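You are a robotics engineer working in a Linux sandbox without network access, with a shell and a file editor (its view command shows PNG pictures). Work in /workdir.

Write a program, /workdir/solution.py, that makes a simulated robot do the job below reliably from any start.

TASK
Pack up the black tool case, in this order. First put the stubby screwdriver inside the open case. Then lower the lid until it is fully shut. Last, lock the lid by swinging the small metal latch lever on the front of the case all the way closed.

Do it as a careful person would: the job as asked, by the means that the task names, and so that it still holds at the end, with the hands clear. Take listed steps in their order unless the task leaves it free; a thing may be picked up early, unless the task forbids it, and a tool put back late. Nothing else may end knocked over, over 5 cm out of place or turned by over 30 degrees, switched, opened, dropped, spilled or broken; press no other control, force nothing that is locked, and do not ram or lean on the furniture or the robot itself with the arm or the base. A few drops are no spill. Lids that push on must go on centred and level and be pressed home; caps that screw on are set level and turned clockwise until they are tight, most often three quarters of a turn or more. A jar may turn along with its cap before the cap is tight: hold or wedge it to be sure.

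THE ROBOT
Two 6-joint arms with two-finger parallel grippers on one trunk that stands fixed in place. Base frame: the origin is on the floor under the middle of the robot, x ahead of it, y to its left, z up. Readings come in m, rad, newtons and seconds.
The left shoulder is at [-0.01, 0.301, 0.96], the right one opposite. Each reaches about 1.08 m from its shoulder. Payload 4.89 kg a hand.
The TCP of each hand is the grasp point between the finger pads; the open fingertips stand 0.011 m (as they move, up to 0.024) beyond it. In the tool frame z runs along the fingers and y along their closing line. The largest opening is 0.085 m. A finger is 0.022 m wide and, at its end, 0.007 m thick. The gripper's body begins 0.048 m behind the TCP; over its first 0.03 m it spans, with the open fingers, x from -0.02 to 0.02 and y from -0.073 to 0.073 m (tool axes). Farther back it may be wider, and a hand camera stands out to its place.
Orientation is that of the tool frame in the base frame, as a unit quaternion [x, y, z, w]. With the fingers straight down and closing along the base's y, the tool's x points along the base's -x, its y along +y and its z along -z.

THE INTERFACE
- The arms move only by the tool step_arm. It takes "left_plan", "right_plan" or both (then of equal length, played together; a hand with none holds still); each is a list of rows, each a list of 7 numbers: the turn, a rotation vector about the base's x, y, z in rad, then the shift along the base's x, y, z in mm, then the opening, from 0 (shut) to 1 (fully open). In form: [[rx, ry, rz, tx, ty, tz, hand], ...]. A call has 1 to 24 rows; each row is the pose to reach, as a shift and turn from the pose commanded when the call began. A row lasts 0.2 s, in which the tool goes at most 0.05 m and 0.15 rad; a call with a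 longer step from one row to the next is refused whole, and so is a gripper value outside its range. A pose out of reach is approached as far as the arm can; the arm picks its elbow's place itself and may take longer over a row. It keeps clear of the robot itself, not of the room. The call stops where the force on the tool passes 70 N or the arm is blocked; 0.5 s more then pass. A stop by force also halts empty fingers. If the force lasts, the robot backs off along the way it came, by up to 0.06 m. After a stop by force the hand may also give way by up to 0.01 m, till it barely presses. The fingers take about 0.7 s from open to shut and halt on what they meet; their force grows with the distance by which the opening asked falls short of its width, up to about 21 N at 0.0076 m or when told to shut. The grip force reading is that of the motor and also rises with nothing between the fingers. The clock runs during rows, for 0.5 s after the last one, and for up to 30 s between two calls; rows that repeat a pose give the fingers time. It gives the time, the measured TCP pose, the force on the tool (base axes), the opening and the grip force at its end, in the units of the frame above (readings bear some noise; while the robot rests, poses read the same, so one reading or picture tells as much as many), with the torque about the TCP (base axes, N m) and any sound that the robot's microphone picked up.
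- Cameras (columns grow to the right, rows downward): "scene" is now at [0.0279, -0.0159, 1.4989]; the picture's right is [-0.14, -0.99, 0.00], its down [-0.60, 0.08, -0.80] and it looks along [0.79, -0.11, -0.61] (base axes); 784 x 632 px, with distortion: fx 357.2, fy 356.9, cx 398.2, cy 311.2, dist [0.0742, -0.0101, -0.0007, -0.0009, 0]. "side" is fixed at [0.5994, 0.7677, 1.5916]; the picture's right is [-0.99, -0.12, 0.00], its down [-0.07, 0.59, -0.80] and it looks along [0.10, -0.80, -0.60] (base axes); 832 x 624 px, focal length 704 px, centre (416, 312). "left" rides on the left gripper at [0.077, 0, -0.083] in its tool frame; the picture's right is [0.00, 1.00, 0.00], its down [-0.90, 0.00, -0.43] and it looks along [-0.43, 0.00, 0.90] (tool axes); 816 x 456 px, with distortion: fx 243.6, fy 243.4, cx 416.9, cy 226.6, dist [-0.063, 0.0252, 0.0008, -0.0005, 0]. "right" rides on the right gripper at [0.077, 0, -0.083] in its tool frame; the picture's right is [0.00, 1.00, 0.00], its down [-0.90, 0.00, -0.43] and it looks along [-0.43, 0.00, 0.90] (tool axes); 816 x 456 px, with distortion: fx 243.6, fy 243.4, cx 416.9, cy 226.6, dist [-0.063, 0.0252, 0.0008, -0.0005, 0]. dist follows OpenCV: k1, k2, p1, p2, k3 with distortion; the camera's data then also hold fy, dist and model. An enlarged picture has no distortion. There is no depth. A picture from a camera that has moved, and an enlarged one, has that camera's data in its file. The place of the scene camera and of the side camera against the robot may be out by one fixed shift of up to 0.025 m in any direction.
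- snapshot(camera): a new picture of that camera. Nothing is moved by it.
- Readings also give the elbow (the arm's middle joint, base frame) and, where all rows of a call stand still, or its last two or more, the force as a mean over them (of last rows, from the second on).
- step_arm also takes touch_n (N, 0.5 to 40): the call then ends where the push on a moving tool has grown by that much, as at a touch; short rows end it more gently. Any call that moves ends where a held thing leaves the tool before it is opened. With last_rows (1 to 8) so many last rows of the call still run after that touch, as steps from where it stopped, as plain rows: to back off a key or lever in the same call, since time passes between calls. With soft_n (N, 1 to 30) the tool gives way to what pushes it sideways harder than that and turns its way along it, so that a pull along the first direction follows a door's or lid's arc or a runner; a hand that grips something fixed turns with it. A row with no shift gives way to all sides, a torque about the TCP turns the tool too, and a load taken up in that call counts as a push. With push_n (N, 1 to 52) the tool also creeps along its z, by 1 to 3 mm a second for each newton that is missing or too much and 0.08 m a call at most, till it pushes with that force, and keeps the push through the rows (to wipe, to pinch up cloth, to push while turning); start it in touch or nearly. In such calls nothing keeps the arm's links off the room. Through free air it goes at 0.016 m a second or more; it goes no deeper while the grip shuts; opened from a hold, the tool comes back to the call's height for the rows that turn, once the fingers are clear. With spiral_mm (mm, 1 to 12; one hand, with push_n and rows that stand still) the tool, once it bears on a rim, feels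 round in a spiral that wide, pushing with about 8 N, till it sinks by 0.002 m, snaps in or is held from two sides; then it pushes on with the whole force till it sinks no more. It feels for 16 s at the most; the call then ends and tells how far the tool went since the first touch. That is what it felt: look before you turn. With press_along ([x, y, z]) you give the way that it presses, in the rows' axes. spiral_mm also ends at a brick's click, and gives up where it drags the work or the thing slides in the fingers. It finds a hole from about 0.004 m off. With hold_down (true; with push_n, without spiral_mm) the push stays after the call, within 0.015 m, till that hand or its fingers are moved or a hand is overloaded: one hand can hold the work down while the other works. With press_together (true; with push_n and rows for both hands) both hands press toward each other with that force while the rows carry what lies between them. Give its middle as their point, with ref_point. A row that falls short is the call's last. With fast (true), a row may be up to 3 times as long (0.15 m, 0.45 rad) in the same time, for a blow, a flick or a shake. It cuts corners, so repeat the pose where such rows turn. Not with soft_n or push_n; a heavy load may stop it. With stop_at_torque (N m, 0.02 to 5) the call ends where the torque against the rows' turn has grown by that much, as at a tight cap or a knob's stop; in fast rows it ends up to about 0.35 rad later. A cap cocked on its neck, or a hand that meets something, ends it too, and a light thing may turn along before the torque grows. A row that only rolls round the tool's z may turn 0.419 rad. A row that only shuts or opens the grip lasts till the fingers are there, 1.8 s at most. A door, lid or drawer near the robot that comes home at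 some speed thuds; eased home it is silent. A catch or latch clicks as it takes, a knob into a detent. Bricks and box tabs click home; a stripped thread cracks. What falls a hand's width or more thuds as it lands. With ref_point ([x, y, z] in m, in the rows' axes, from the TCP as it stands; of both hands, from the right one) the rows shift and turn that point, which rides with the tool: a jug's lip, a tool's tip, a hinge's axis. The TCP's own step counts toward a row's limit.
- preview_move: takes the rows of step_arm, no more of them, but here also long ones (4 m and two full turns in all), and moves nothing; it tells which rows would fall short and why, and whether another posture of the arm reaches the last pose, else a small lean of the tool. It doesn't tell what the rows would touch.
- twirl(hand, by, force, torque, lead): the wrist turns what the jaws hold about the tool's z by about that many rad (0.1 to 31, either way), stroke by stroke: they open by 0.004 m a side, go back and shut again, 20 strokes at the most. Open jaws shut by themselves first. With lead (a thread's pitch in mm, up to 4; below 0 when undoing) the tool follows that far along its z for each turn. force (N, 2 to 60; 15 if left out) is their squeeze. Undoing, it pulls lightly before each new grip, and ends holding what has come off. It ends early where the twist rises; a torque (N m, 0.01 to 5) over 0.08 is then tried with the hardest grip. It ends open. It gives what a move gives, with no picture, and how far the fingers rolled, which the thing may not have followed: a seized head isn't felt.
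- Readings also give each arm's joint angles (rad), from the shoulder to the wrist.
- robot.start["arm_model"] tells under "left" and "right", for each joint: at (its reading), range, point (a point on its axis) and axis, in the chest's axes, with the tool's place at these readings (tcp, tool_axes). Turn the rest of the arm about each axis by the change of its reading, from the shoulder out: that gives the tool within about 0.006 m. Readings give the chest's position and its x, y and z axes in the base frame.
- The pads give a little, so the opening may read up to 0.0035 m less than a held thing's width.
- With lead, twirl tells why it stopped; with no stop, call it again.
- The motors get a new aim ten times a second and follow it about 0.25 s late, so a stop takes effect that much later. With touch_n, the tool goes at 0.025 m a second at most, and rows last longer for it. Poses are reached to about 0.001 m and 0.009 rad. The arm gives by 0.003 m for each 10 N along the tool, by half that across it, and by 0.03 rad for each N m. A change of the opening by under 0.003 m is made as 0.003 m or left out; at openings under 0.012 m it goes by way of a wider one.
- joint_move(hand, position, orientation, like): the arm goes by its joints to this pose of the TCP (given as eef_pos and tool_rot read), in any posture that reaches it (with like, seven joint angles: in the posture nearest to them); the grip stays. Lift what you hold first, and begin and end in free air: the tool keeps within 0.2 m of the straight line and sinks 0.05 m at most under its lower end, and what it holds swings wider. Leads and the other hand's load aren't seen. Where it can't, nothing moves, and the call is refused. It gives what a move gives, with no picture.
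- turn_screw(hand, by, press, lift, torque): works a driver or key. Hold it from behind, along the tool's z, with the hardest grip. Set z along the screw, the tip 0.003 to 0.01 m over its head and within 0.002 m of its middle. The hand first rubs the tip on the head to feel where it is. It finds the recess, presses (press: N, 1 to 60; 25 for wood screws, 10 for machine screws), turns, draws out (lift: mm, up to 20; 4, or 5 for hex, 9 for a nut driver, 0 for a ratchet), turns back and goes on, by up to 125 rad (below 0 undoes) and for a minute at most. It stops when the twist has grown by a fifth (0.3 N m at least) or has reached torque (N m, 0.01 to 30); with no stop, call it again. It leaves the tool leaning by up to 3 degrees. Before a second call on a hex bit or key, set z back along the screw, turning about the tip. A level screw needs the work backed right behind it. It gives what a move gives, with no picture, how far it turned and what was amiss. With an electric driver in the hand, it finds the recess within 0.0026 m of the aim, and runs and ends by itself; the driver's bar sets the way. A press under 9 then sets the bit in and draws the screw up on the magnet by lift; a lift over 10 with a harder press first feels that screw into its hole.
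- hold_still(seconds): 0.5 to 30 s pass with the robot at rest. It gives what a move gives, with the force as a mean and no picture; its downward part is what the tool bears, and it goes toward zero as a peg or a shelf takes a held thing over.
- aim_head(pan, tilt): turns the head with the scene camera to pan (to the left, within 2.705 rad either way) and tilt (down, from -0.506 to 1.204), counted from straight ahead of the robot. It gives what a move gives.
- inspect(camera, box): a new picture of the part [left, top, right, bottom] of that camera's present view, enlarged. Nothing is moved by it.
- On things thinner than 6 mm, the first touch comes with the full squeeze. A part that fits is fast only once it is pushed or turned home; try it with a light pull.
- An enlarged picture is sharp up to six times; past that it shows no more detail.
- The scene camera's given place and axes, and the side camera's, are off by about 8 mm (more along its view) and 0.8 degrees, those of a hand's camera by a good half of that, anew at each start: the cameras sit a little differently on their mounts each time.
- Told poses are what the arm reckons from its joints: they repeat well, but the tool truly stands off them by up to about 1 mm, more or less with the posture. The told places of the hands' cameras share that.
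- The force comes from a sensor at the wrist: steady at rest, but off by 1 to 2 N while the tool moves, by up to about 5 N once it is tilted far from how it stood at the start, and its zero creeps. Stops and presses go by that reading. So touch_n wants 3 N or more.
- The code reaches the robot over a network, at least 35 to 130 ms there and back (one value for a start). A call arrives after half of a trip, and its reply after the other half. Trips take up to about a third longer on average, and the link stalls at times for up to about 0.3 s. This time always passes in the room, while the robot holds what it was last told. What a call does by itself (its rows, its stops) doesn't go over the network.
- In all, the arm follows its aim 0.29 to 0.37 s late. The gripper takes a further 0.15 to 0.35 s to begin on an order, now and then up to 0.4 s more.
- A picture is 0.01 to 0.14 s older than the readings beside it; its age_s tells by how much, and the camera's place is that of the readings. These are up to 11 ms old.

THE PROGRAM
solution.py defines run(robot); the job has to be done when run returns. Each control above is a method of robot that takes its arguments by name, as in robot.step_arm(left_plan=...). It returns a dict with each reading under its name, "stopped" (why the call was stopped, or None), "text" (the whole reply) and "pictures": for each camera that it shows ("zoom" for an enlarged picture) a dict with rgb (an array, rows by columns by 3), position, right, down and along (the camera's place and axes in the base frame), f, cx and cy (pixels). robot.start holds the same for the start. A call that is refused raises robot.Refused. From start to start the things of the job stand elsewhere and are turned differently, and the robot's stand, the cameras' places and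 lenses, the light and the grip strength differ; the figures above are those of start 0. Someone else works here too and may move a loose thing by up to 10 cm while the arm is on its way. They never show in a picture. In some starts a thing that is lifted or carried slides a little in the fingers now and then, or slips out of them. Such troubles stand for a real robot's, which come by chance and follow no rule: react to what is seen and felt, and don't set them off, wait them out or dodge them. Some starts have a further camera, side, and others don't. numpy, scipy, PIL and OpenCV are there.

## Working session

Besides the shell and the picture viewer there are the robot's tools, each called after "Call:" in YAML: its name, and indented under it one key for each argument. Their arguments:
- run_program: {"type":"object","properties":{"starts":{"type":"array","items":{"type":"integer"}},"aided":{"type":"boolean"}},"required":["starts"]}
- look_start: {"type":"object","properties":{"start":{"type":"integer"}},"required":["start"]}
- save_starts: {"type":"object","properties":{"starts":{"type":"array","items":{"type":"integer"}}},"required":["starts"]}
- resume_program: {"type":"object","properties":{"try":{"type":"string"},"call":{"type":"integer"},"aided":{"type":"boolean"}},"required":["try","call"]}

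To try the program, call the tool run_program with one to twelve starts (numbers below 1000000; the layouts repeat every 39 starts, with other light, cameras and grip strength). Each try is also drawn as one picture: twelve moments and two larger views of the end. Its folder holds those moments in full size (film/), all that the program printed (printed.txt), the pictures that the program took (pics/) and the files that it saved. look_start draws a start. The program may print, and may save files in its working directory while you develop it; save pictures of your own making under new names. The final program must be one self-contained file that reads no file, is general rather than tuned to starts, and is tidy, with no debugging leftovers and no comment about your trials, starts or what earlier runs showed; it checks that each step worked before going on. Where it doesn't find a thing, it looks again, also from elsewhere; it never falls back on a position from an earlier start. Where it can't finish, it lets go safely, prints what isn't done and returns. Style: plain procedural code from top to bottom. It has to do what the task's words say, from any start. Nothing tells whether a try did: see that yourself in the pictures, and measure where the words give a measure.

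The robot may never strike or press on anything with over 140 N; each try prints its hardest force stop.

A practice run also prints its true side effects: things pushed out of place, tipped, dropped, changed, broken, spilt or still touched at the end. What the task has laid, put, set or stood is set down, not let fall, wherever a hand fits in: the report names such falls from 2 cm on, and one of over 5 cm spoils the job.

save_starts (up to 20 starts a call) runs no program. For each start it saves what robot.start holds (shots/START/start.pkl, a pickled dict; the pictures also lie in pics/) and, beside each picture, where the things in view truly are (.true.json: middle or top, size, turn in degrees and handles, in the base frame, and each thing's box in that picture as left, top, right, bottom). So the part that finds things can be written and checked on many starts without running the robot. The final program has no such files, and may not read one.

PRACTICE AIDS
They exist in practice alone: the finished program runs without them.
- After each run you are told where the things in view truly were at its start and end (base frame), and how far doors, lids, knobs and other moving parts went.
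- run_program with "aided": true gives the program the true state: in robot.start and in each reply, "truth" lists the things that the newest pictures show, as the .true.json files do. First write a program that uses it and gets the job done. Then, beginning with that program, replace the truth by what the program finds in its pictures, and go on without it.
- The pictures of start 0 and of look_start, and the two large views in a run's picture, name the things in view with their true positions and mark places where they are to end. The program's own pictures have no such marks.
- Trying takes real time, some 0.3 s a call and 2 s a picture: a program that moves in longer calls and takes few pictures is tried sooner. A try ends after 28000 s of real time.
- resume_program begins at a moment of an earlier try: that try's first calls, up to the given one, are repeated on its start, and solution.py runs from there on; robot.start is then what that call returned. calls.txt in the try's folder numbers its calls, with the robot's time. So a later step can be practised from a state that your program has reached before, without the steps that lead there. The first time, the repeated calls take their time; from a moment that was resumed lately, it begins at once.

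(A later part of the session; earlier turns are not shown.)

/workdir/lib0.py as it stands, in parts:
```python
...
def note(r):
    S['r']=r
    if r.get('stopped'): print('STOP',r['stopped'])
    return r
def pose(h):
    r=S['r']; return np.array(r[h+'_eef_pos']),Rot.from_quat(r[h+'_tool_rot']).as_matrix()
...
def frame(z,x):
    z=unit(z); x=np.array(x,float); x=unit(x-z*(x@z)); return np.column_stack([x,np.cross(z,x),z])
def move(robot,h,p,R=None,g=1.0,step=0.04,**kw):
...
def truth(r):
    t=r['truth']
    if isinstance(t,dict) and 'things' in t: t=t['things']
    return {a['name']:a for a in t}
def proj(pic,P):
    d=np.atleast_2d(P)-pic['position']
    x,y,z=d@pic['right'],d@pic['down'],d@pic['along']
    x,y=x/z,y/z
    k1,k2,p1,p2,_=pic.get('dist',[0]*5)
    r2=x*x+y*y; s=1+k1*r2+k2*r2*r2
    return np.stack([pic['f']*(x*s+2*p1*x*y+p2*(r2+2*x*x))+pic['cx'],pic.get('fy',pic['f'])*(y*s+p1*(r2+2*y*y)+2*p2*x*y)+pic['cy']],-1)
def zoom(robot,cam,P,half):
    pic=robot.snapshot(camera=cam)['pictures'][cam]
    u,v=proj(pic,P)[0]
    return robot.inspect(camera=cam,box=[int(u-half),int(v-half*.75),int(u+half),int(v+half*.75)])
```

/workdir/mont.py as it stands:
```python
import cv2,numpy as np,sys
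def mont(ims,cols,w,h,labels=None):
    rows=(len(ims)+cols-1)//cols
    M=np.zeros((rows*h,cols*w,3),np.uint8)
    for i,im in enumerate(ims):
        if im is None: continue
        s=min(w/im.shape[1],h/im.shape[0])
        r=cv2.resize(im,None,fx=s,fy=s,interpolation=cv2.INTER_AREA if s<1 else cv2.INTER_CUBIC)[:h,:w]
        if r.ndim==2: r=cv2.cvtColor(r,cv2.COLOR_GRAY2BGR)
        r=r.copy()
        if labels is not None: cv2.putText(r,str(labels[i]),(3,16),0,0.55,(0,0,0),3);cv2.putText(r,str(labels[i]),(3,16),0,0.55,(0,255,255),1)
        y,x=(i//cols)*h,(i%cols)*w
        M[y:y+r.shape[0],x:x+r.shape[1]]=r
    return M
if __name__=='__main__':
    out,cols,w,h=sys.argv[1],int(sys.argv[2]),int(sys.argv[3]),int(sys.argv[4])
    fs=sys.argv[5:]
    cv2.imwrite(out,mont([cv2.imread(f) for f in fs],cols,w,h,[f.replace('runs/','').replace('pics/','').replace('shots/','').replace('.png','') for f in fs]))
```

View /workdir/v/a.png

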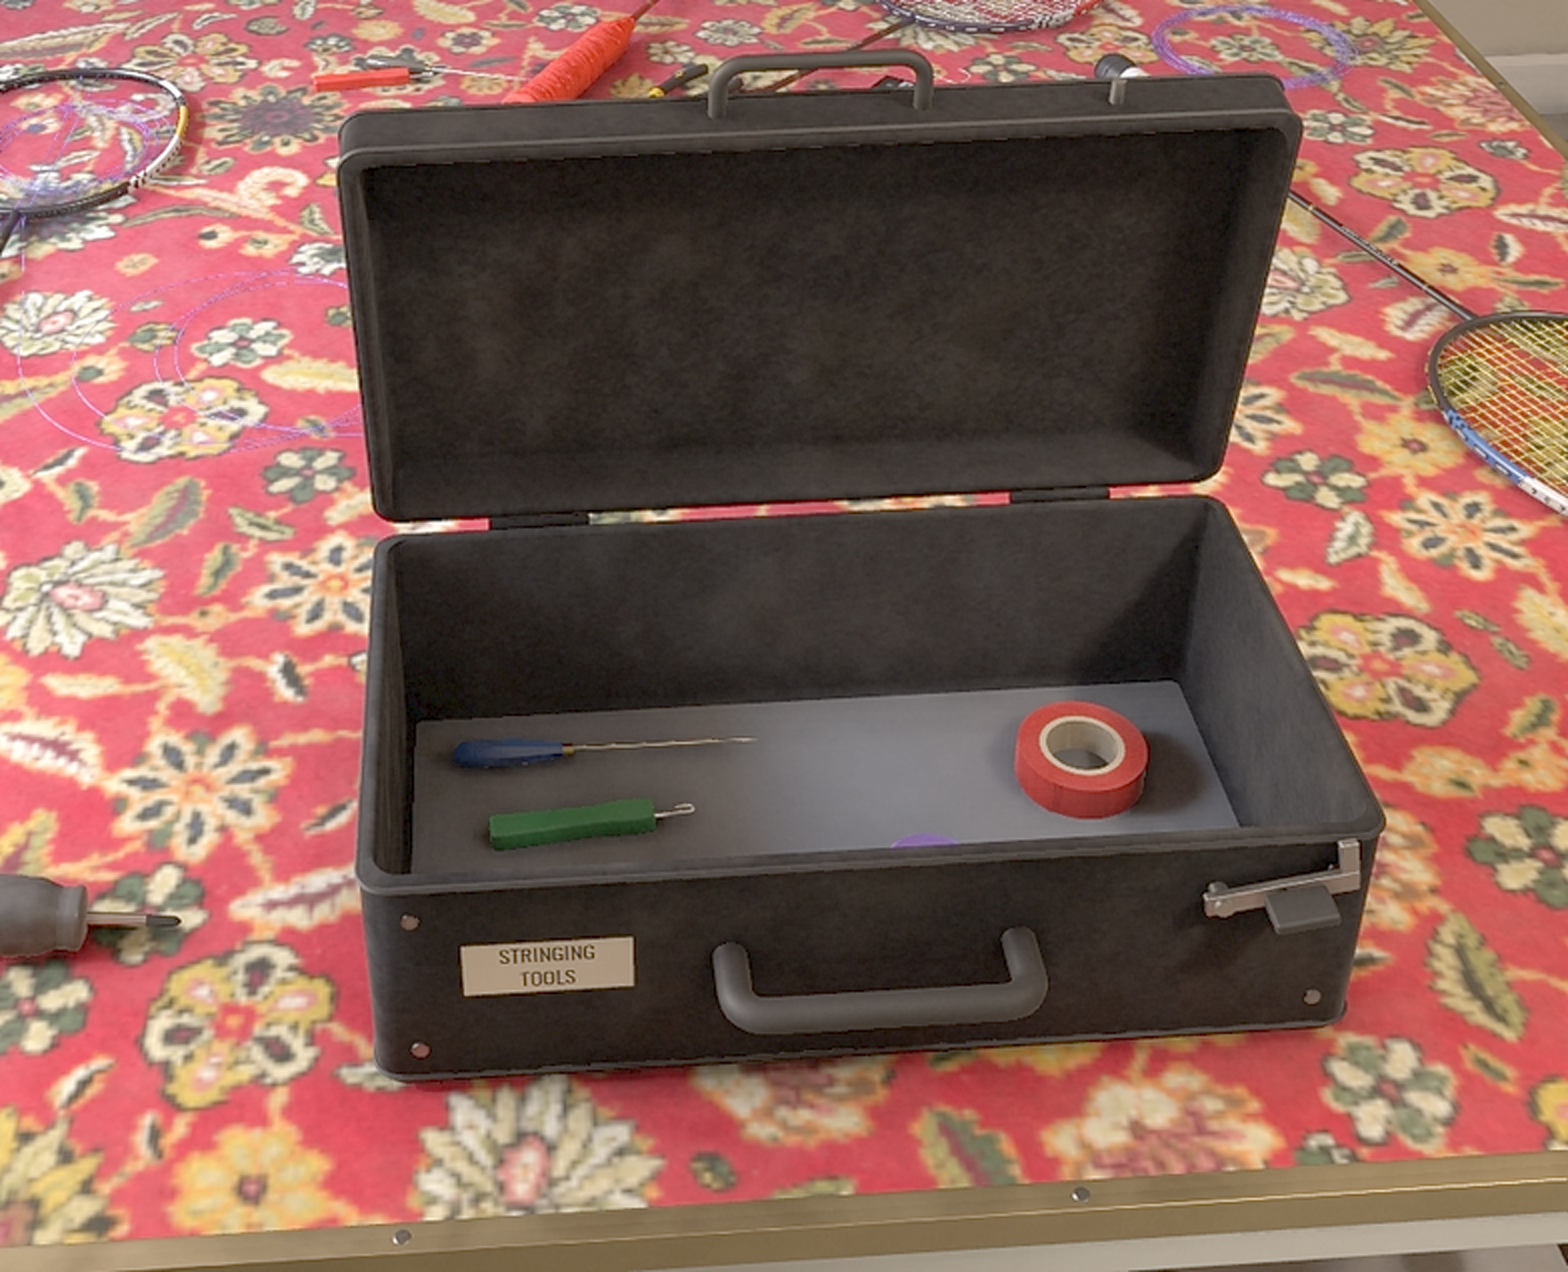

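View /workdir/v/b.png

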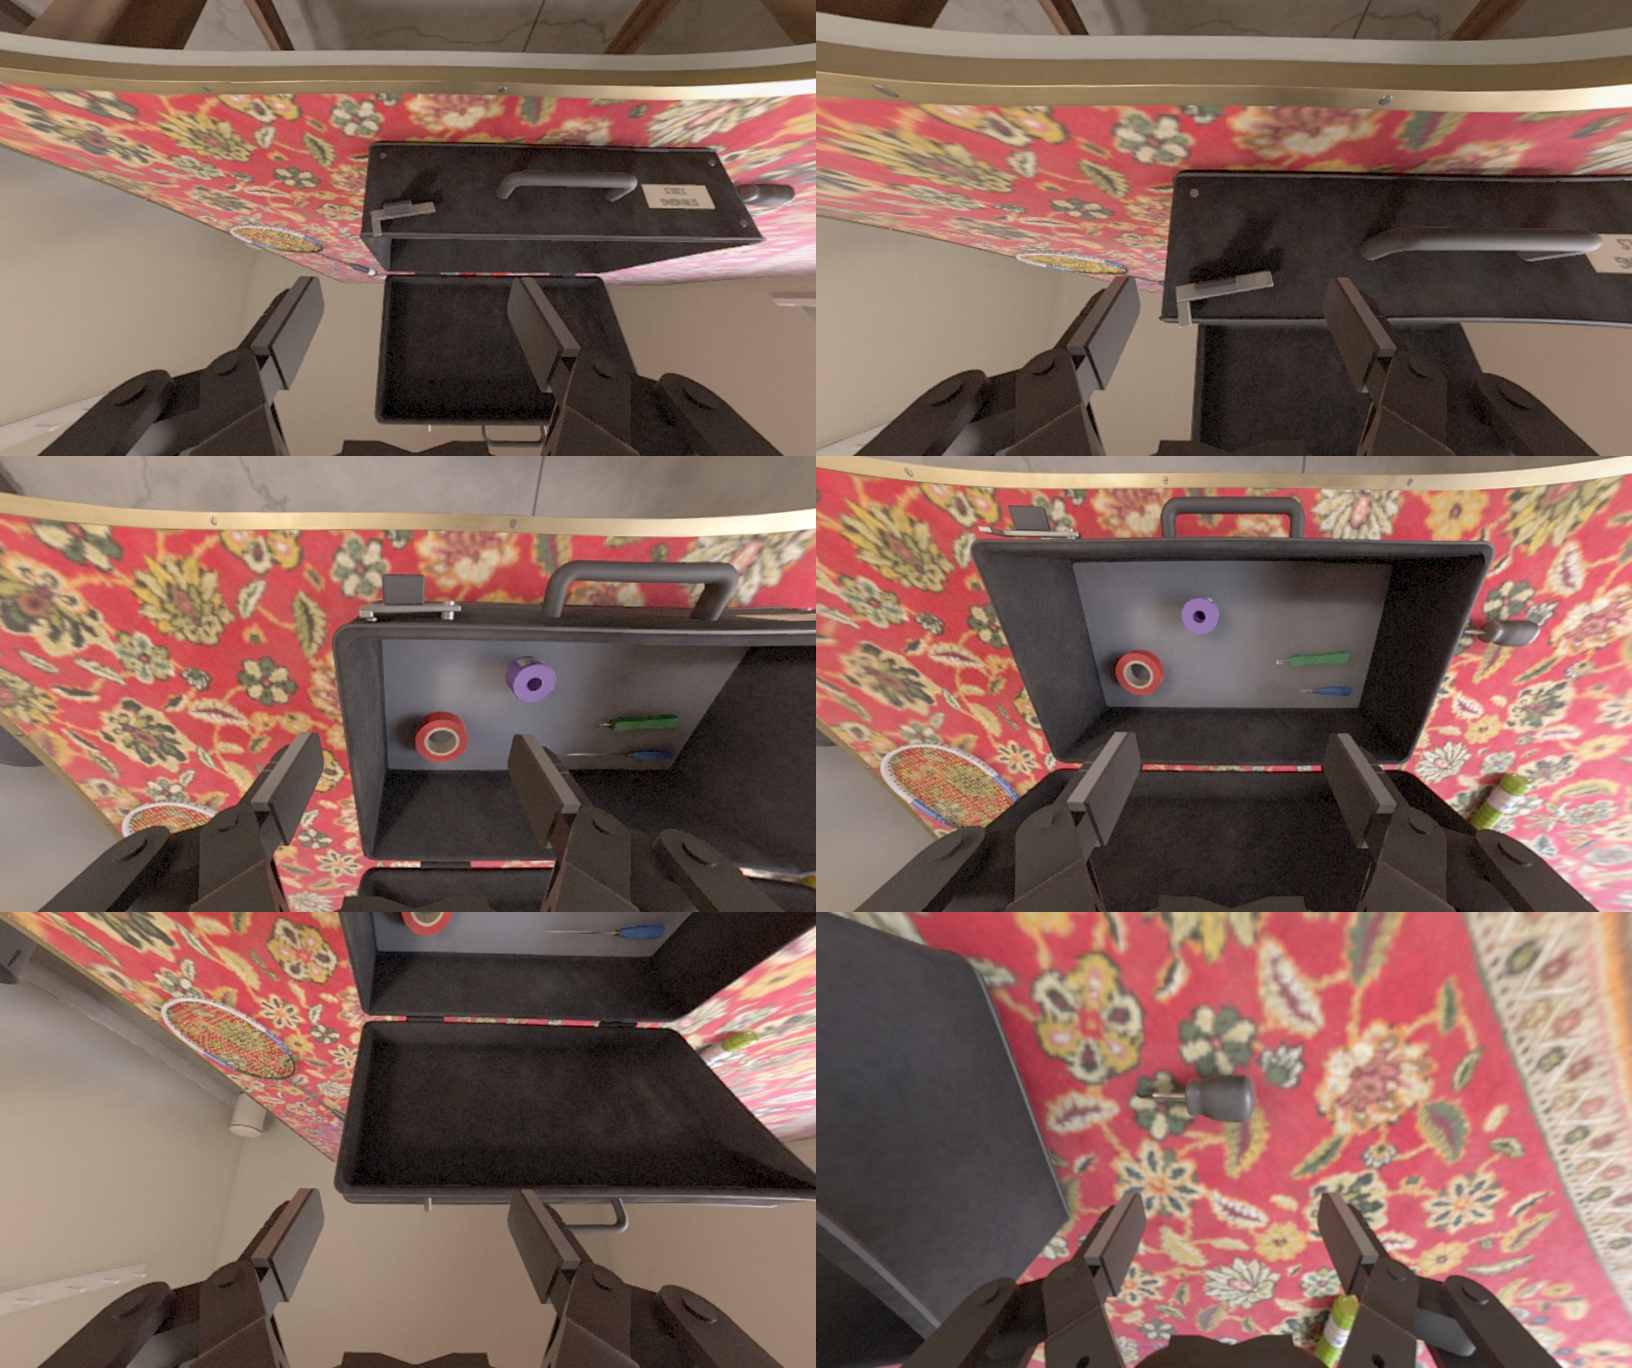

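```bash
cd /workdir; cat >> lib0.py <<'E'
def tip(w): return 0.011-0.0434+np.sqrt(0.05715**2-(w/2-0.0053)**2)
def show(tag,r,h):
    extra={k:v for k,v in r.items() if not (k.startswith(('left','right','chest','head')) or k in('text','truth','pictures','time_s'))}
    print(tag,r['time_s'],r[h+'_eef_pos'],'F',r[h+'_contact_force'],'M',r[h+'_moment'],'w',r[h+'_gripper_width'],r[h+'_finger_force'],extra)
def follow(robot,h,poses,g,base=None,**kw):
    p0,R0=base or pose(h)
    rows=[[float(a) for a in (*Rot.from_matrix(R@R0.T).as_rotvec(),*((p-p0)*1000),g)] for p,R in poses]
    return note(robot.step_arm(**{h+'_plan':rows},**kw))
def angles(robot):
    T=truth(robot.snapshot(camera='scene'))
    return {k:v.get('now') for k,v in T.items() if 'now' in v}
E
cat lib0.py - > solution.py <<'E'
def run(robot):
    note(robot.start)
    T=truth(robot.start)
    K=np.array(T['tool case latch']['pivot']); C=np.array(T['tool case']['top']); H=np.array(T['tool case lid']['pivot'])
    move(robot,'left',[0.55,0.25,1.15],frame([1,-1,-0.6],[-1,1,-3]))
    def bar(a):
        a=np.radians(a); return H+[-0.2584*np.cos(a)+0.02*np.sin(a),-0.012,0.2584*np.sin(a)+0.02*np.cos(a)]
    pt=np.radians(22)
    R=frame([np.cos(pt),0,-np.sin(pt)],[0,0,-1]); z=R[:,2]
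    off=-0.012*z
    g=0.024/0.085
    move(robot,'right',bar(80)+off-0.08*z,R,g)
    robot.snapshot(camera='right')
    r=move(robot,'right',bar(80)+off,R,g,step=0.01,touch_n=4)
    robot.snapshot(camera='right')
    r=move(robot,'right',bar(80)+off,R,0); show('grip',r,'right'); print(angles(robot))
    zoom(robot,'left',bar(80),70)
    for a0,a1 in [(80,65),(65,50),(50,35),(35,20),(20,6)]:
        r=follow(robot,'right',[(bar(a)+off,R) for a in list(np.linspace(a0,a1,7)[1:])+[a1,a1]],0,base=(bar(a0)+off,R))
        show(a1,r,'right'); print(angles(robot))
    r=follow(robot,'right',[(bar(a)+off,R) for a in np.linspace(6,-1.5,20)[1:]],0,base=(bar(6)+off,R),touch_n=10)
    show('shut',r,'right'); print(angles(robot))
    zoom(robot,'left',bar(0),70)
    p,_=pose('right')
    r=follow(robot,'right',[(p,R)],g,base=(p,R)); show('open',r,'right')
    move(robot,'right',p-0.08*z,R,g)
    print(angles(robot))
    robot.snapshot(camera='right')
    # latch by pushing
    def tipat(a,rad=0.030,side=0.0):
        a=np.radians(a); return K+[-0.010,-rad*np.sin(a)-side*np.cos(a),rad*np.cos(a)-side*np.sin(a)]-0.0245*z
    move(robot,'right',tipat(80,side=0.028)-[0.06,0,0],R,0)
    robot.snapshot(camera='right')
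    move(robot,'right',tipat(80,side=0.028),R,0,step=0.01,touch_n=4)
    zoom(robot,'right',K+[0,-0.03,0],100)
    for a,s in [(80,.02),(70,.018),(55,.018),(40,.017),(25,.016),(12,.013),(4,.012),(0,.011),(0,.009),(0,.007)]:
        r=move(robot,'right',tipat(a,side=s),R,0,step=0.002,touch_n=12)
        show(a,r,'right'); print(angles(robot))
    zoom(robot,'right',K+[0,0,0.03],100)
    move(robot,'right',tipat(0,side=0.02),R,0)
    move(robot,'right',tipat(0,side=0.02)-[0.08,0,-0.03],R,1)
    zoom(robot,'right',K+[0,0,0.03],80)
    move(robot,'right',[0.45,-0.5,1.1],R,1)
    zoom(robot,'scene',K+[0,0,0.03],65)
    print(angles(robot))
    # gripper pictures
    move(robot,'left',[0.5,0.1,1.15],frame([0,-1,0],[0,0,-1]))
    move(robot,'right',[0.5,-0.3,1.1],frame([0,0,-1],[-1,0,0]),0.41)
    zoom(robot,'left',[0.5,-0.3,1.2],160)
    move(robot,'right',[0.5,-0.3,1.1],frame([0,0,-1],[0,-1,0]),0.41)
    zoom(robot,'left',[0.5,-0.3,1.2],160)
    move(robot,'right',[0.5,-0.3,1.1],frame([0,0,-1],[0,-1,0]),0.65)
    zoom(robot,'left',[0.5,-0.3,1.2],160)
E
```

```text
(no output)
```

Call:
run_program:
  starts: [0]
  aided: true

```text
start 0: the program ran to its end; ended at 75 s after 72 calls; force stops 0; side effects: none; picture: runs/005_start0/film.png
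truly, at the start (base frame, m): stubby screwdriver middle [0.99, 0.236, 0.776], turned 59.0 degrees; tool case top [0.97, -0.15, 0.768], turned -90.0 degrees; tool case lid middle [1.093, -0.15, 1.001], turned to 80.0 degrees (shut 0.0, open 105.0); tool case latch middle [0.843, -0.319, 0.858], turned to 80.0 degrees (shut 0.0, open 80.0)
truly, at the end (base frame, m): stubby screwdriver middle [0.99, 0.236, 0.776], turned 59.0 degrees; tool case top [0.971, -0.144, 0.768], turned -91.0 degrees; tool case lid middle [1.103, -0.147, 1.0], turned to 84.2 degrees (shut 0.0, open 105.0); tool case latch middle [0.84, -0.282, 0.881], turned to -0.0 degrees (shut 0.0, open 80.0)
truly, parts that move: tool case lid turns from 0 (shut) to 105 (open) degrees: 80 at the start, 80 to 84.3 on the way, 84.2 at the end; tool case latch turns from 0 (shut) to 80 (open) degrees: 80 at the start, -0 to 80 on the way, -0 at the end
}
{'tool case lid': 84.0, 'tool case latch': 18.4}
move right [ 0.815 -0.31   0.888] err [ 0.8 -0.6 -0.4] 0.2 F [-0.9, -0.5, 0.9] w 0.0 [-0.047, 0.853, 0.0, 1.845, 3.885, 1.529, -0.014] []
12 51.6 [0.8161, -0.3106, 0.8874] F [-0.9, -0.5, 0.9] M [0.05, 0.21, -0.01] w 0.0 17.2 {'stopped': None}
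{'tool case lid': 84.0, 'tool case latch': 5.5}
move right [ 0.815 -0.305  0.89 ] err [-0.4 -1.6 -0.9] 0.4 F [-2.3, -5.7, -1.3] w 0.0 [-0.037, 0.848, 0.0, 1.845, 3.88, 1.543, -0.01] []
4 53.3 [0.8149, -0.3067, 0.8894] F [-2.3, -5.7, -1.3] M [0.03, 0.19, -0.07] w 0.0 17.2 {'stopped': None}
{'tool case lid': 84.1, 'tool case latch': -0.0}
move right [ 0.815 -0.302  0.891] err [-0.9 -1.9 -0.6] 0.4 F [-4.2, -10.8, -2.0] w 0.0 [-0.031, 0.845, 0.0, 1.847, 3.876, 1.548, -0.012] []
0 54.8 [0.8144, -0.3039, 0.8906] F [-4.2, -10.8, -2.0] M [0.01, 0.33, -0.15] w 0.0 17.0 {'stopped': None}
{'tool case lid': 84.2, 'tool case latch': -0.0}
move right [ 0.815 -0.3    0.891] err [-0.4 -0.4  0.5] 0.5 F [-6.3, -11.5, -1.5] w 0.0 [-0.03, 0.843, 0.0, 1.845, 3.868, 1.539, -0.017] []
0 56.3 [0.8149, -0.3004, 0.8917] F [-6.3, -11.5, -1.5] M [0.03, 0.28, -0.08] w 0.0 17.4 {'stopped': None}
{'tool case lid': 84.3, 'tool case latch': -0.0}
move right [ 0.815 -0.298  0.891] err [ 0.1 -0.2  0.6] 0.3 F [-6.8, -11.6, -0.2] w 0.0 [-0.023, 0.848, 0.0, 1.84, 3.878, 1.552, -0.005] []
0 57.7 [0.8154, -0.2982, 0.8918] F [-6.8, -11.6, -0.2] M [0.04, 0.27, -0.1] w 0.0 17.6 {'stopped': None}
{'tool case lid': 84.2, 'tool case latch': -0.0}
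move right [ 0.815 -0.311  0.891] err [1.  4.4 0.8] 0.5 F [-1.1, 0.9, 1.2] w 0.0 [-0.042, 0.846, 0.0, 1.843, 3.882, 1.524, -0.016] []
move right [ 0.735 -0.311  0.921] err [ 0.1 -0.1 -0.3] 0.3 F [-1.2, 0.2, 1.0] w 0.0851 [-0.056, 0.689, 0.0, 2.096, 3.965, 1.522, -0.023] []
move right [ 0.45 -0.5   1.1 ] err [0.2 0.3 0.3] 0.3 F [-1.2, 0.3, 1.2] w 0.0851 [-1.269, -0.911, 0.0, 2.714, 2.438, 0.478, -0.88] []
{'tool case lid': 84.2, 'tool case latch': -0.0}
move left [0.5  0.1  1.15] err [0.4 0.3 1.2] 0.9 F [2.7, 1.3, -0.1] w 0.0851 [-0.131, 0.103, 0.0, 1.803, 0.447, 0.124, -3.032] []
move right [ 0.5 -0.3  1.1] err [0.  0.3 0.1] 0.5 F [0.2, -0.9, 1.1] w 0.0344 [-0.031, -0.131, 0.0, 1.803, 1.679, 1.573, -0.03] []
move right [ 0.5 -0.3  1.1] err [ 0.   0.  -0.2] 0.3 F [0.1, 0.0, 1.1] w 0.0344 [-0.03, -0.126, 0.0, 1.798, 1.669, 1.574, -1.597] []
move right [ 0.5 -0.3  1.1] err [ 0.   0.  -0.2] 0.3 F [-0.3, 0.1, 0.7] w 0.0557 [-0.03, -0.126, 0.0, 1.798, 1.669, 1.574, -1.604] []
```

```bash
cd /workdir; head -c 7000 runs/005_start0/printed.txt; python3 mont.py v/a.png 3 650 400 runs/005_start0/pics/*zoom*.png
```

```text
move left [0.55 0.25 1.15] err [-0.1  0.3  0.7] 0.3 F [-2.4, 1.8, -2.8] w 0.0851 [-0.375, -0.264, 0.0, 2.346, 2.833, 0.571, -0.74] []
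move right [ 0.977 -0.162  1.172] err [-0.5  0.4  0.5] 0.4 F [-1.7, 0.3, 1.6] w 0.0239 [0.175, 0.801, 0.0, 0.986, 2.965, 1.735, 0.072] []
move right [ 1.051 -0.162  1.142] err [ 0.1 -0.6 -0.7] 0.4 F [-0.9, 0.1, 1.0] w 0.0239 [0.157, 1.051, 0.0, 0.606, 2.843, 1.714, 0.052] []
move right [ 1.051 -0.162  1.142] err [0.4 0.6 0.1] 0.4 F [-1.6, -0.1, 1.4] w 0.0 [0.157, 1.051, 0.0, 0.599, 2.829, 1.71, 0.063] []
grip 13.1 [1.0511, -0.1614, 1.1425] F [-1.6, -0.1, 1.4] M [0.02, 0.22, -0.04] w 0.0 17.1 {'stopped': None}
{'tool case lid': 83.9, 'tool case latch': 80.0}
65 15.9 [0.9853, -0.1621, 1.1271] F [-1.8, 0.3, 1.8] M [0.02, 0.3, -0.05] w 0.0 17.1 {'stopped': None}
{'tool case lid': 83.9, 'tool case latch': 80.0}
50 18.4 [0.926, -0.1614, 1.0955] F [-1.2, 0.1, 1.3] M [0.01, 0.26, -0.02] w 0.0 17.1 {'stopped': None}
{'tool case lid': 83.9, 'tool case latch': 80.0}
35 20.9 [0.8764, -0.1619, 1.0494] F [-1.1, 0.2, 1.2] M [0.01, 0.24, -0.04] w 0.0 16.9 {'stopped': None}
{'tool case lid': 83.9, 'tool case latch': 80.0}
20 23.4 [0.8407, -0.1615, 0.9915] F [-1.4, 0.0, 1.4] M [0.01, 0.24, 0.01] w 0.0 17.0 {'stopped': None}
{'tool case lid': 83.9, 'tool case latch': 80.0}
6 25.9 [0.822, -0.1615, 0.9316] F [-1.0, 0.0, 1.8] M [0.04, 0.33, 0.0] w 0.0 17.0 {'stopped': None}
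{'tool case lid': 83.9, 'tool case latch': 80.0}
shut 30.6 [0.8176, -0.1615, 0.898] F [-0.8, -0.1, 1.7] M [0.02, 0.33, 0.01] w 0.0 17.1 {'stopped': None}
{'tool case lid': 83.9, 'tool case latch': 80.0}
open 32.9 [0.8176, -0.1615, 0.898] F [-0.8, -0.2, 1.5] M [0.02, 0.3, 0.01] w 0.0239 0.0 {'stopped': None}
move right [ 0.743 -0.162  0.928] err [-0.1 -0.9 -0.5] 0.1 F [-1.5, 0.4, 1.0] w 0.0239 [0.255, 0.744, 0.0, 1.911, 3.831, 1.81, 0.096] []
{'tool case lid': 83.9, 'tool case latch': 80.0}
move right [ 0.755 -0.325  0.839] err [-0.3  0.9  0.8] 0.3 F [-1.0, 0.3, 1.4] w 0.0 [-0.082, 0.913, 0.0, 2.004, 4.102, 1.497, -0.033] []
move right [ 0.815 -0.325  0.839] err [ 0.1  0.3 -0.3] 0.4 F [-1.2, 0.1, 1.4] w 0.0 [-0.075, 0.96, 0.0, 1.826, 3.971, 1.503, -0.023] []
move right [ 0.815 -0.324  0.847] err [ 0.6  0.  -0.5] 0.3 F [-1.1, 0.2, 1.0] w 0.0 [-0.075, 0.941, 0.0, 1.831, 3.957, 1.497, -0.033] []
80 41.6 [0.8159, -0.324, 0.8462] F [-1.1, 0.2, 1.0] M [0.03, 0.23, -0.06] w 0.0 17.0 {'stopped': None}
{'tool case lid': 83.9, 'tool case latch': 80.0}
move right [ 0.815 -0.325  0.855] err [ 0.  -0.5  0.5] 0.3 F [-1.7, 0.2, -0.7] w 0.0 [-0.075, 0.925, 0.0, 1.838, 3.953, 1.501, -0.024] []
70 43.5 [0.8153, -0.3258, 0.855] F [-1.7, 0.2, -0.7] M [0.05, 0.19, -0.01] w 0.0 17.1 {'stopped': None}
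{'tool case lid': 83.9, 'tool case latch': 66.6}
move right [ 0.815 -0.326  0.864] err [-0.2  0.1 -0.1] 0.3 F [-0.5, -0.2, -0.8] w 0.0 [-0.075, 0.904, 0.0, 1.843, 3.936, 1.504, -0.031] []
55 45.4 [0.8151, -0.3258, 0.8635] F [-0.5, -0.2, -0.8] M [0.01, 0.24, -0.06] w 0.0 16.7 {'stopped': None}
{'tool case lid': 84.0, 'tool case latch': 51.2}
move right [ 0.815 -0.323  0.873] err [-0.1 -0.2 -0.5] 0.4 F [-2.1, -1.4, 0.4] w 0.0 [-0.07, 0.88, 0.0, 1.848, 3.908, 1.506, -0.023] []
40 47.5 [0.8152, -0.3235, 0.8727] F [-2.1, -1.4, 0.4] M [0.0, 0.21, -0.07] w 0.0 17.3 {'stopped': None}
{'tool case lid': 84.0, 'tool case latch': 34.4}
move right [ 0.815 -0.318  0.882] err [-0.3  0.3  0.8] 0.3 F [-1.1, 0.3, 1.1] w 0.0 [-0.063, 0.862, 0.0, 1.85, 3.897, 1.51, -0.03] []
25 49.7 [0.815, -0.3179, 0.8824] F [-1.1, 0.3, 1.1] M [0.0, 0.26, -0.1] w 0.0 16.4 {'stopped': None}
{'tool case lid': 84.0, 'tool case latch': 18.4}
move right [ 0.815 -0.31   0.888] err [ 0.8 -0.6 -0.4] 0.2 F [-0.9, -0.5, 0.9] w 0.0 [-0.047, 0.853, 0.0, 1.845, 3.885, 1.529, -0.014] []
12 51.6 [0.8161, -0.3106, 0.8874] F [-0.9, -0.5, 0.9] M [0.05, 0.21, -0.01] w 0.0 17.2 {'stopped': None}
{'tool case lid': 84.0, 'tool case latch': 5.5}
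move right [ 0.815 -0.305  0.89 ] err [-0.4 -1.6 -0.9] 0.4 F [-2.3, -5.7, -1.3] w 0.0 [-0.037, 0.848, 0.0, 1.845, 3.88, 1.543, -0.01] []
4 53.3 [0.8149, -0.3067, 0.8894] F [-2.3, -5.7, -1.3] M [0.03, 0.19, -0.07] w 0.0 17.2 {'stopped': None}
{'tool case lid': 84.1, 'tool case latch': -0.0}
move right [ 0.815 -0.302  0.891] err [-0.9 -1.9 -0.6] 0.4 F [-4.2, -10.8, -2.0] w 0.0 [-0.031, 0.845, 0.0, 1.847, 3.876, 1.548, -0.012] []
0 54.8 [0.8144, -0.3039, 0.8906] F [-4.2, -10.8, -2.0] M [0.01, 0.33, -0.15] w 0.0 17.0 {'stopped': None}
{'tool case lid': 84.2, 'tool case latch': -0.0}
move right [ 0.815 -0.3    0.891] err [-0.4 -0.4  0.5] 0.5 F [-6.3, -11.5, -1.5] w 0.0 [-0.03, 0.843, 0.0, 1.845, 3.868, 1.539, -0.017] []
0 56.3 [0.8149, -0.3004, 0.8917] F [-6.3, -11.5, -1.5] M [0.03, 0.28, -0.08] w 0.0 17.4 {'stopped': None}
{'tool case lid': 84.3, 'tool case latch': -0.0}
move right [ 0.815 -0.298  0.891] err [ 0.1 -0.2  0.6] 0.3 F [-6.8, -11.6, -0.2] w 0.0 [-0.023, 0.848, 0.0, 1.84, 3.878, 1.552, -0.005] []
0 57.7 [0.8154, -0.2982, 0.8918] F [-6.8, -11.6, -0.2] M [0.04, 0.27, -0.1] w 0.0 17.6 {'stopped': None}
{'tool case lid': 84.2, 'tool case latch': -0.0}
move right [ 0.815 -0.311  0.891] err [1.  4.4 0.8] 0.5 F [-1.1, 0.9, 1.2] w 0.0 [-0.042, 0.846, 0.0, 1.843, 3.882, 1.524, -0.016] []
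move right [ 0.735 -0.311  0.921] err [ 0.1 -0.1 -0.3] 0.3 F [-1.2, 0.2, 1.0] w 0.0851 [-0.056, 0.689, 0.0, 2.096, 3.965, 1.522, -0.023] []
move right [ 0.45 -0.5   1.1 ] err [0.2 0.3 0.3] 0.3 F [-1.2, 0.3, 1.2] w 0.0851 [-1.269, -0.911, 0.0, 2.714, 2.438, 0.478, -0.88] []
{'tool case lid': 84.2, 'tool case latch': -0.0}
move left [0.5  0.1  1.15] err [0.4 0.3 1.2] 0.9 F [2.7, 1.3, -0.1] w 0.0851 [-0.131, 0.103, 0.0, 1.803, 0.447, 0.124, -3.032] []
move right [ 0.5 -0.3  1.1] err [0.  0.3 0.1] 0.5 F [0.2, -0.9, 1.1] w 0.0344 [-0.031, -0.131, 0.0, 1.803, 1.679, 1.573, -0.03] []
move right [ 0.5 -0.3  1.1] err [ 0.   0.  -0.2] 0.3 F [0.1, 0.0, 1.1] w 0.0344 [-0.03, -0.126, 0.0, 1.798, 1.669, 1.574, -1.597] []
move right [ 0.5 -0.3  1.1] err [ 0.   0.  -0.2] 0.3 F [-0.3, 0.1, 0.7] w 0.0557 [-0.03, -0.126, 0.0, 1.798, 1.669, 1.574, -1.604] []
```

View /workdir/v/a.png

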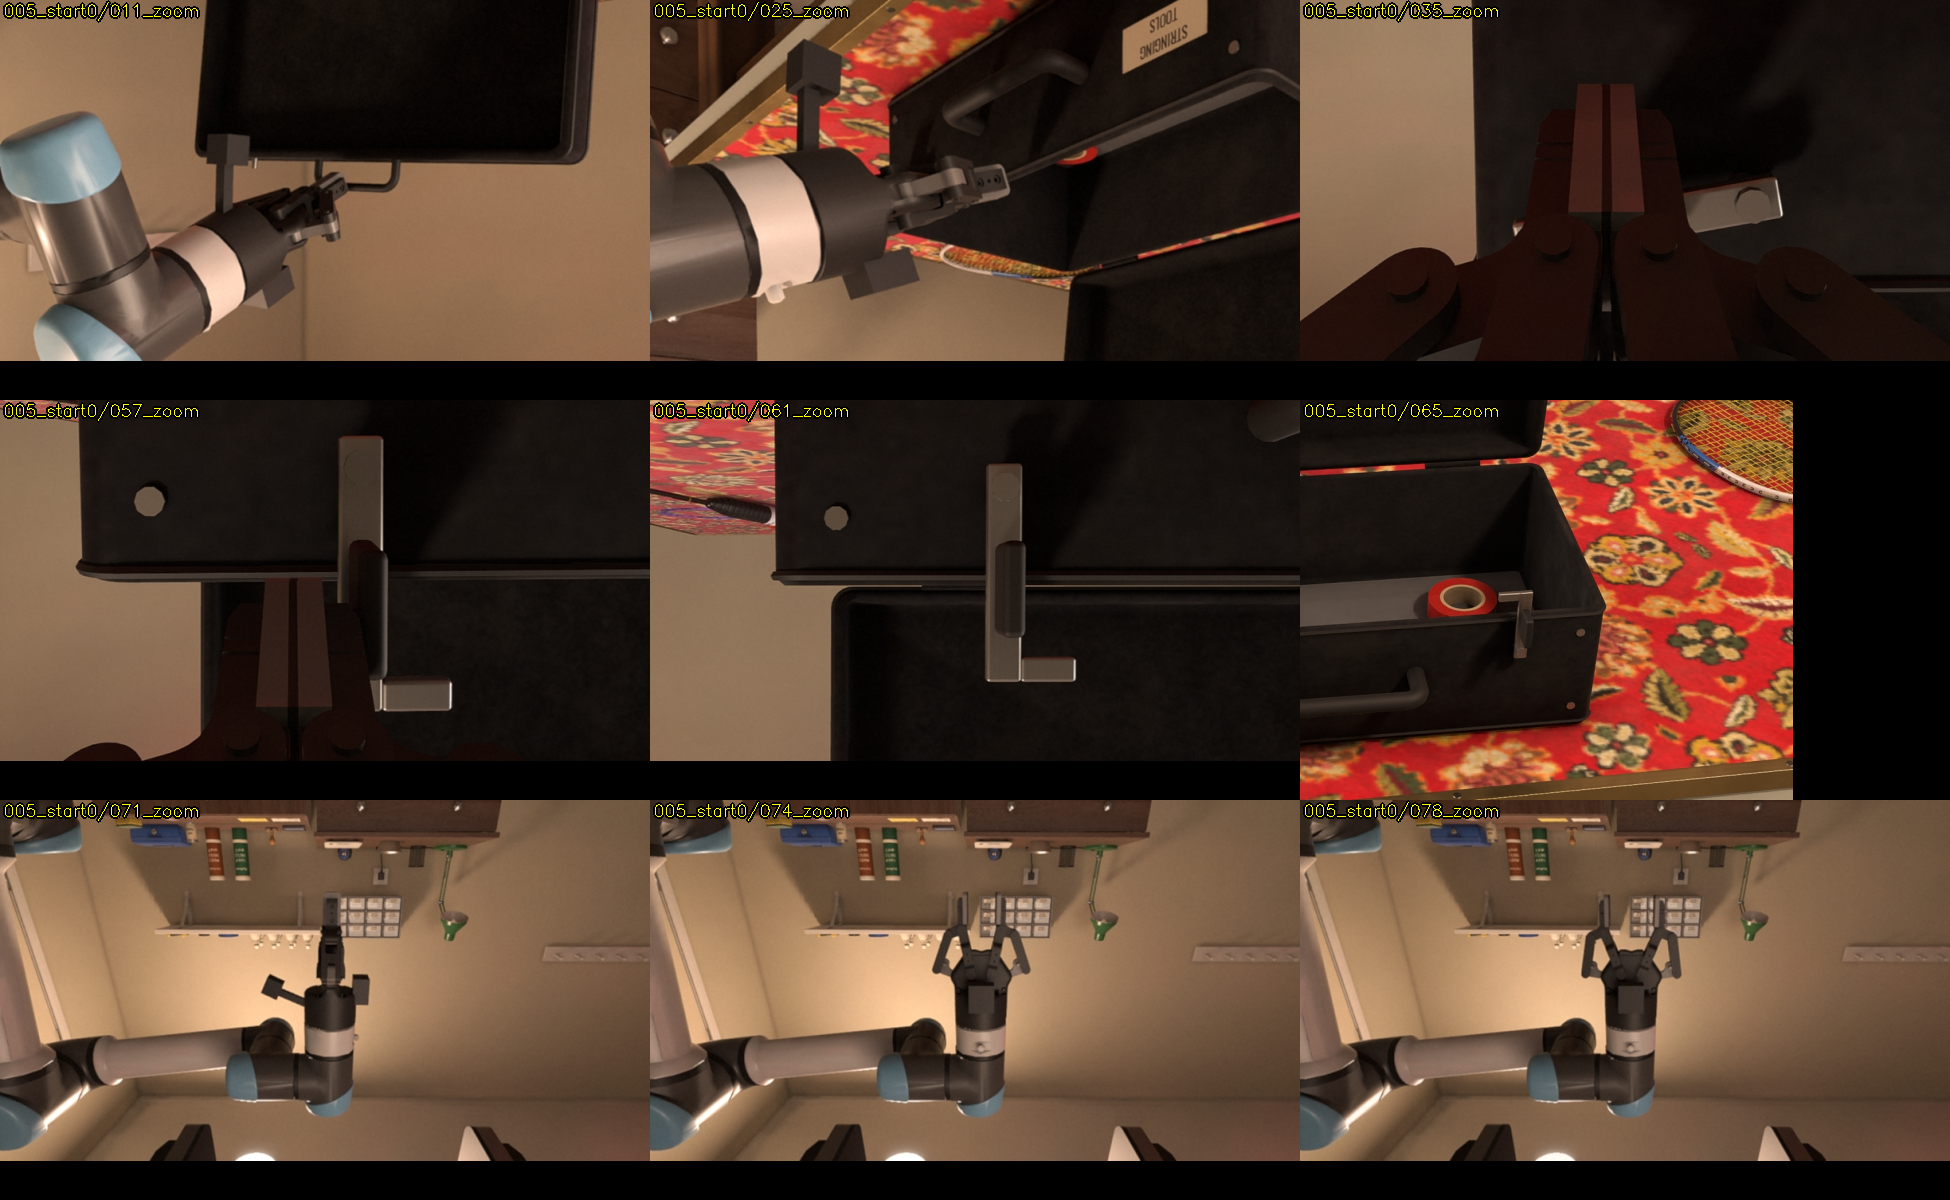

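```bash
cd /workdir; python3 - <<'E'
s=open('solution.py').read()
s=s.replace("R=frame([np.cos(pt),0,-np.sin(pt)],[0,0,-1]); z=R[:,2]","R=frame([np.cos(pt),0,-np.sin(pt)],[0,-1,0]); z=R[:,2]")
s=s.replace("    # latch by pushing\n","    R=frame(z,[0,0,-1])\n    move(robot,'right',p-0.08*z,R,g)\n    robot.snapshot(camera='right')\n")
s=s.replace("(12,.013),(4,.012),(0,.011),(0,.009),(0,.007)]","(12,.013),(0,.009)]").replace("step=0.002,touch_n=12","step=0.001,touch_n=5")
s=s[:s.index("    # gripper pictures")]
open('solution.py','w').write(s)
E
cat > vis.py <<'E'
import json,cv2,numpy as np
from lib0 import proj
from mont import mont
def load(f):
    f=f.replace('.png','')
    d=json.load(open(f+'.json'))
    for k in('position','right','down','along','dist'):
        if k in d: d[k]=np.array(d[k],float)
    d['rgb']=cv2.imread(f+'.png')[:,:,::-1].copy(); return d
def ortho(pic,o,ax,ay,w,h,res,grid=0.01,gamma=0.55):
    """o = centre; ax to the right, ay up"""
    xs=np.arange(-w/2,w/2,res); ys=np.arange(h/2,-h/2,-res)
    X,Y=np.meshgrid(xs,ys); P=np.array(o)+X[...,None]*np.array(ax)+Y[...,None]*np.array(ay)
    uv=proj(pic,P.reshape(-1,3)).reshape(*X.shape,2).astype(np.float32)-0.5
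    im=cv2.remap(pic['rgb'][:,:,::-1].copy(),uv[...,0],uv[...,1],cv2.INTER_CUBIC)
    im=(255*(im/255.)**gamma).astype(np.uint8); ov=im.copy()
    if grid:
        for k in range(-int(w/2/grid),int(w/2/grid)+1):
            u=int(round((k*grid+w/2)/res)); cv2.line(ov,(u,0),(u,9999),(0,255,0) if k%5==0 else (255,255,0),1)
            if k%5==0: cv2.putText(im,str(round(k*grid*1000)),(u+2,30),0,.45,(0,255,255))
        for k in range(-int(h/2/grid),int(h/2/grid)+1):
            v=int(round((h/2-k*grid)/res)); cv2.line(ov,(0,v),(9999,v),(0,255,0) if k%5==0 else (255,255,0),1)
            if k%5==0: cv2.putText(im,str(round(k*grid*1000)),(2,v-2),0,.45,(0,255,255))
    return cv2.addWeighted(im,.8,ov,.2,0)
E
python3 - <<'E'
from vis import *
ims=[ortho(load('runs/005_start0/pics/'+f),[.5,-.3,1.2],[-1,0,0],[0,0,1],.26,.4,.0004) for f in['071_zoom','074_zoom','078_zoom']]
cv2.imwrite('v/a.png',np.hstack(ims))
E
```

```text
(no output)
```

Call:
run_program:
  starts: [0]
  aided: true

```text
start 0: the program ran to its end; ended at 69 s after 58 calls; force stops 0; side effects: none; picture: runs/006_start0/film.png
truly, at the start (base frame, m): stubby screwdriver middle [0.99, 0.236, 0.776], turned 59.0 degrees; tool case top [0.97, -0.15, 0.768], turned -90.0 degrees; tool case lid middle [1.093, -0.15, 1.001], turned to 80.0 degrees (shut 0.0, open 105.0); tool case latch middle [0.843, -0.319, 0.858], turned to 80.0 degrees (shut 0.0, open 80.0)
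truly, at the end (base frame, m): stubby screwdriver middle [0.99, 0.236, 0.776], turned 59.0 degrees; tool case top [0.97, -0.15, 0.768], turned -90.0 degrees; tool case lid middle [0.969, -0.15, 0.907], turned to -0.0 degrees (shut 0.0, open 105.0); tool case latch middle [0.843, -0.29, 0.881], turned to -0.0 degrees (shut 0.0, open 80.0)
truly, parts that move: tool case lid turns from 0 (shut) to 105 (open) degrees: 80 at the start, -0 to 80.1 on the way, -0 at the end; tool case latch turns from 0 (shut) to 80 (open) degrees: 80 at the start, -0 to 80 on the way, -0 at the end
.02, 0.22, -0.05] w 0.0 14.5 {'stopped': None}
{'tool case lid': -0.0, 'tool case latch': 68.0}
move right [ 0.815 -0.326  0.864] err [-0.3  0.4  0.7] 0.4 F [-1.5, -0.3, -0.7] w 0.0 [-0.073, 0.899, 0.0, 1.845, 3.927, 1.506, -0.035] []
55 51.5 [0.815, -0.3255, 0.8643] F [-1.5, -0.3, -0.7] M [0.03, 0.23, -0.02] w 0.0 15.3 {'stopped': None}
{'tool case lid': -0.0, 'tool case latch': 49.8}
move right [ 0.815 -0.323  0.873] err [-0.5 -0.7 -0.7] 0.3 F [-1.2, -0.1, 0.6] w 0.0 [-0.072, 0.885, 0.0, 1.848, 3.92, 1.506, -0.028] []
40 54.4 [0.8148, -0.324, 0.8725] F [-1.2, -0.1, 0.6] M [0.02, 0.27, -0.06] w 0.0 14.7 {'stopped': None}
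{'tool case lid': -0.0, 'tool case latch': 35.7}
move right [ 0.815 -0.318  0.882] err [ 0.3  0.1 -0.4] 0.1 F [-1.5, -1.4, 0.1] w 0.0 [-0.059, 0.866, 0.0, 1.847, 3.903, 1.517, -0.023] []
25 57.5 [0.8156, -0.3181, 0.8812] F [-1.5, -1.4, 0.1] M [0.04, 0.24, -0.02] w 0.0 15.4 {'stopped': None}
{'tool case lid': -0.0, 'tool case latch': 19.1}
move right [ 0.815 -0.31   0.888] err [ 0.3 -0.3  0.6] 0.6 F [-1.6, -1.1, 0.3] w 0.0 [-0.047, 0.848, 0.0, 1.847, 3.876, 1.527, -0.01] []
12 60.6 [0.8156, -0.3103, 0.8884] F [-1.6, -1.1, 0.3] M [0.05, 0.2, 0.0] w 0.0 14.9 {'stopped': None}
{'tool case lid': -0.0, 'tool case latch': 4.9}
STOP stopped in row 7 (right hand): the force on the tool changed by as much as was asked; the commanded pose now lies on the row's line, as far along as the tool got
move right [ 0.815 -0.3    0.891] err [ 0.3 -6.9 -1.9] 0.3 F [-1.3, -1.7, 0.7] w 0.0 [-0.038, 0.846, 0.0, 1.845, 3.873, 1.538, -0.014] []
0 62.7 [0.8156, -0.3069, 0.8893] F [-1.3, -1.7, 0.7] M [0.06, 0.2, 0.01] w 0.0 15.1 {'stopped': "stopped in row 7 (right hand): the force on the tool changed by as much as was asked; the commanded pose now lies on the row's line, as far along as the tool got", 'stopped in row 7 (right hand)': "the force on the tool changed by as much as was asked; the commanded pose now lies on the row's line, as far along as the tool got"}
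{'tool case lid': -0.0, 'tool case latch': -0.0}
move right [ 0.815 -0.311  0.891] err [-0.3 -0.2  0.1] 0.4 F [-1.7, -0.2, 1.3] w 0.0 [-0.051, 0.845, 0.0, 1.85, 3.885, 1.518, -0.023] []
move right [ 0.735 -0.311  0.921] err [ 0.3  0.3 -0.5] 0.1 F [-0.9, 0.7, 1.1] w 0.0851 [-0.054, 0.693, 0.0, 2.096, 3.972, 1.522, -0.019] []
move right [ 0.45 -0.5   1.1 ] err [0.2 0.1 0.4] 0.2 F [-1.6, 0.1, 1.3] w 0.0851 [-1.269, -0.913, 0.0, 2.714, 2.443, 0.48, -0.871] []
{'tool case lid': -0.0, 'tool case latch': -0.0}
```

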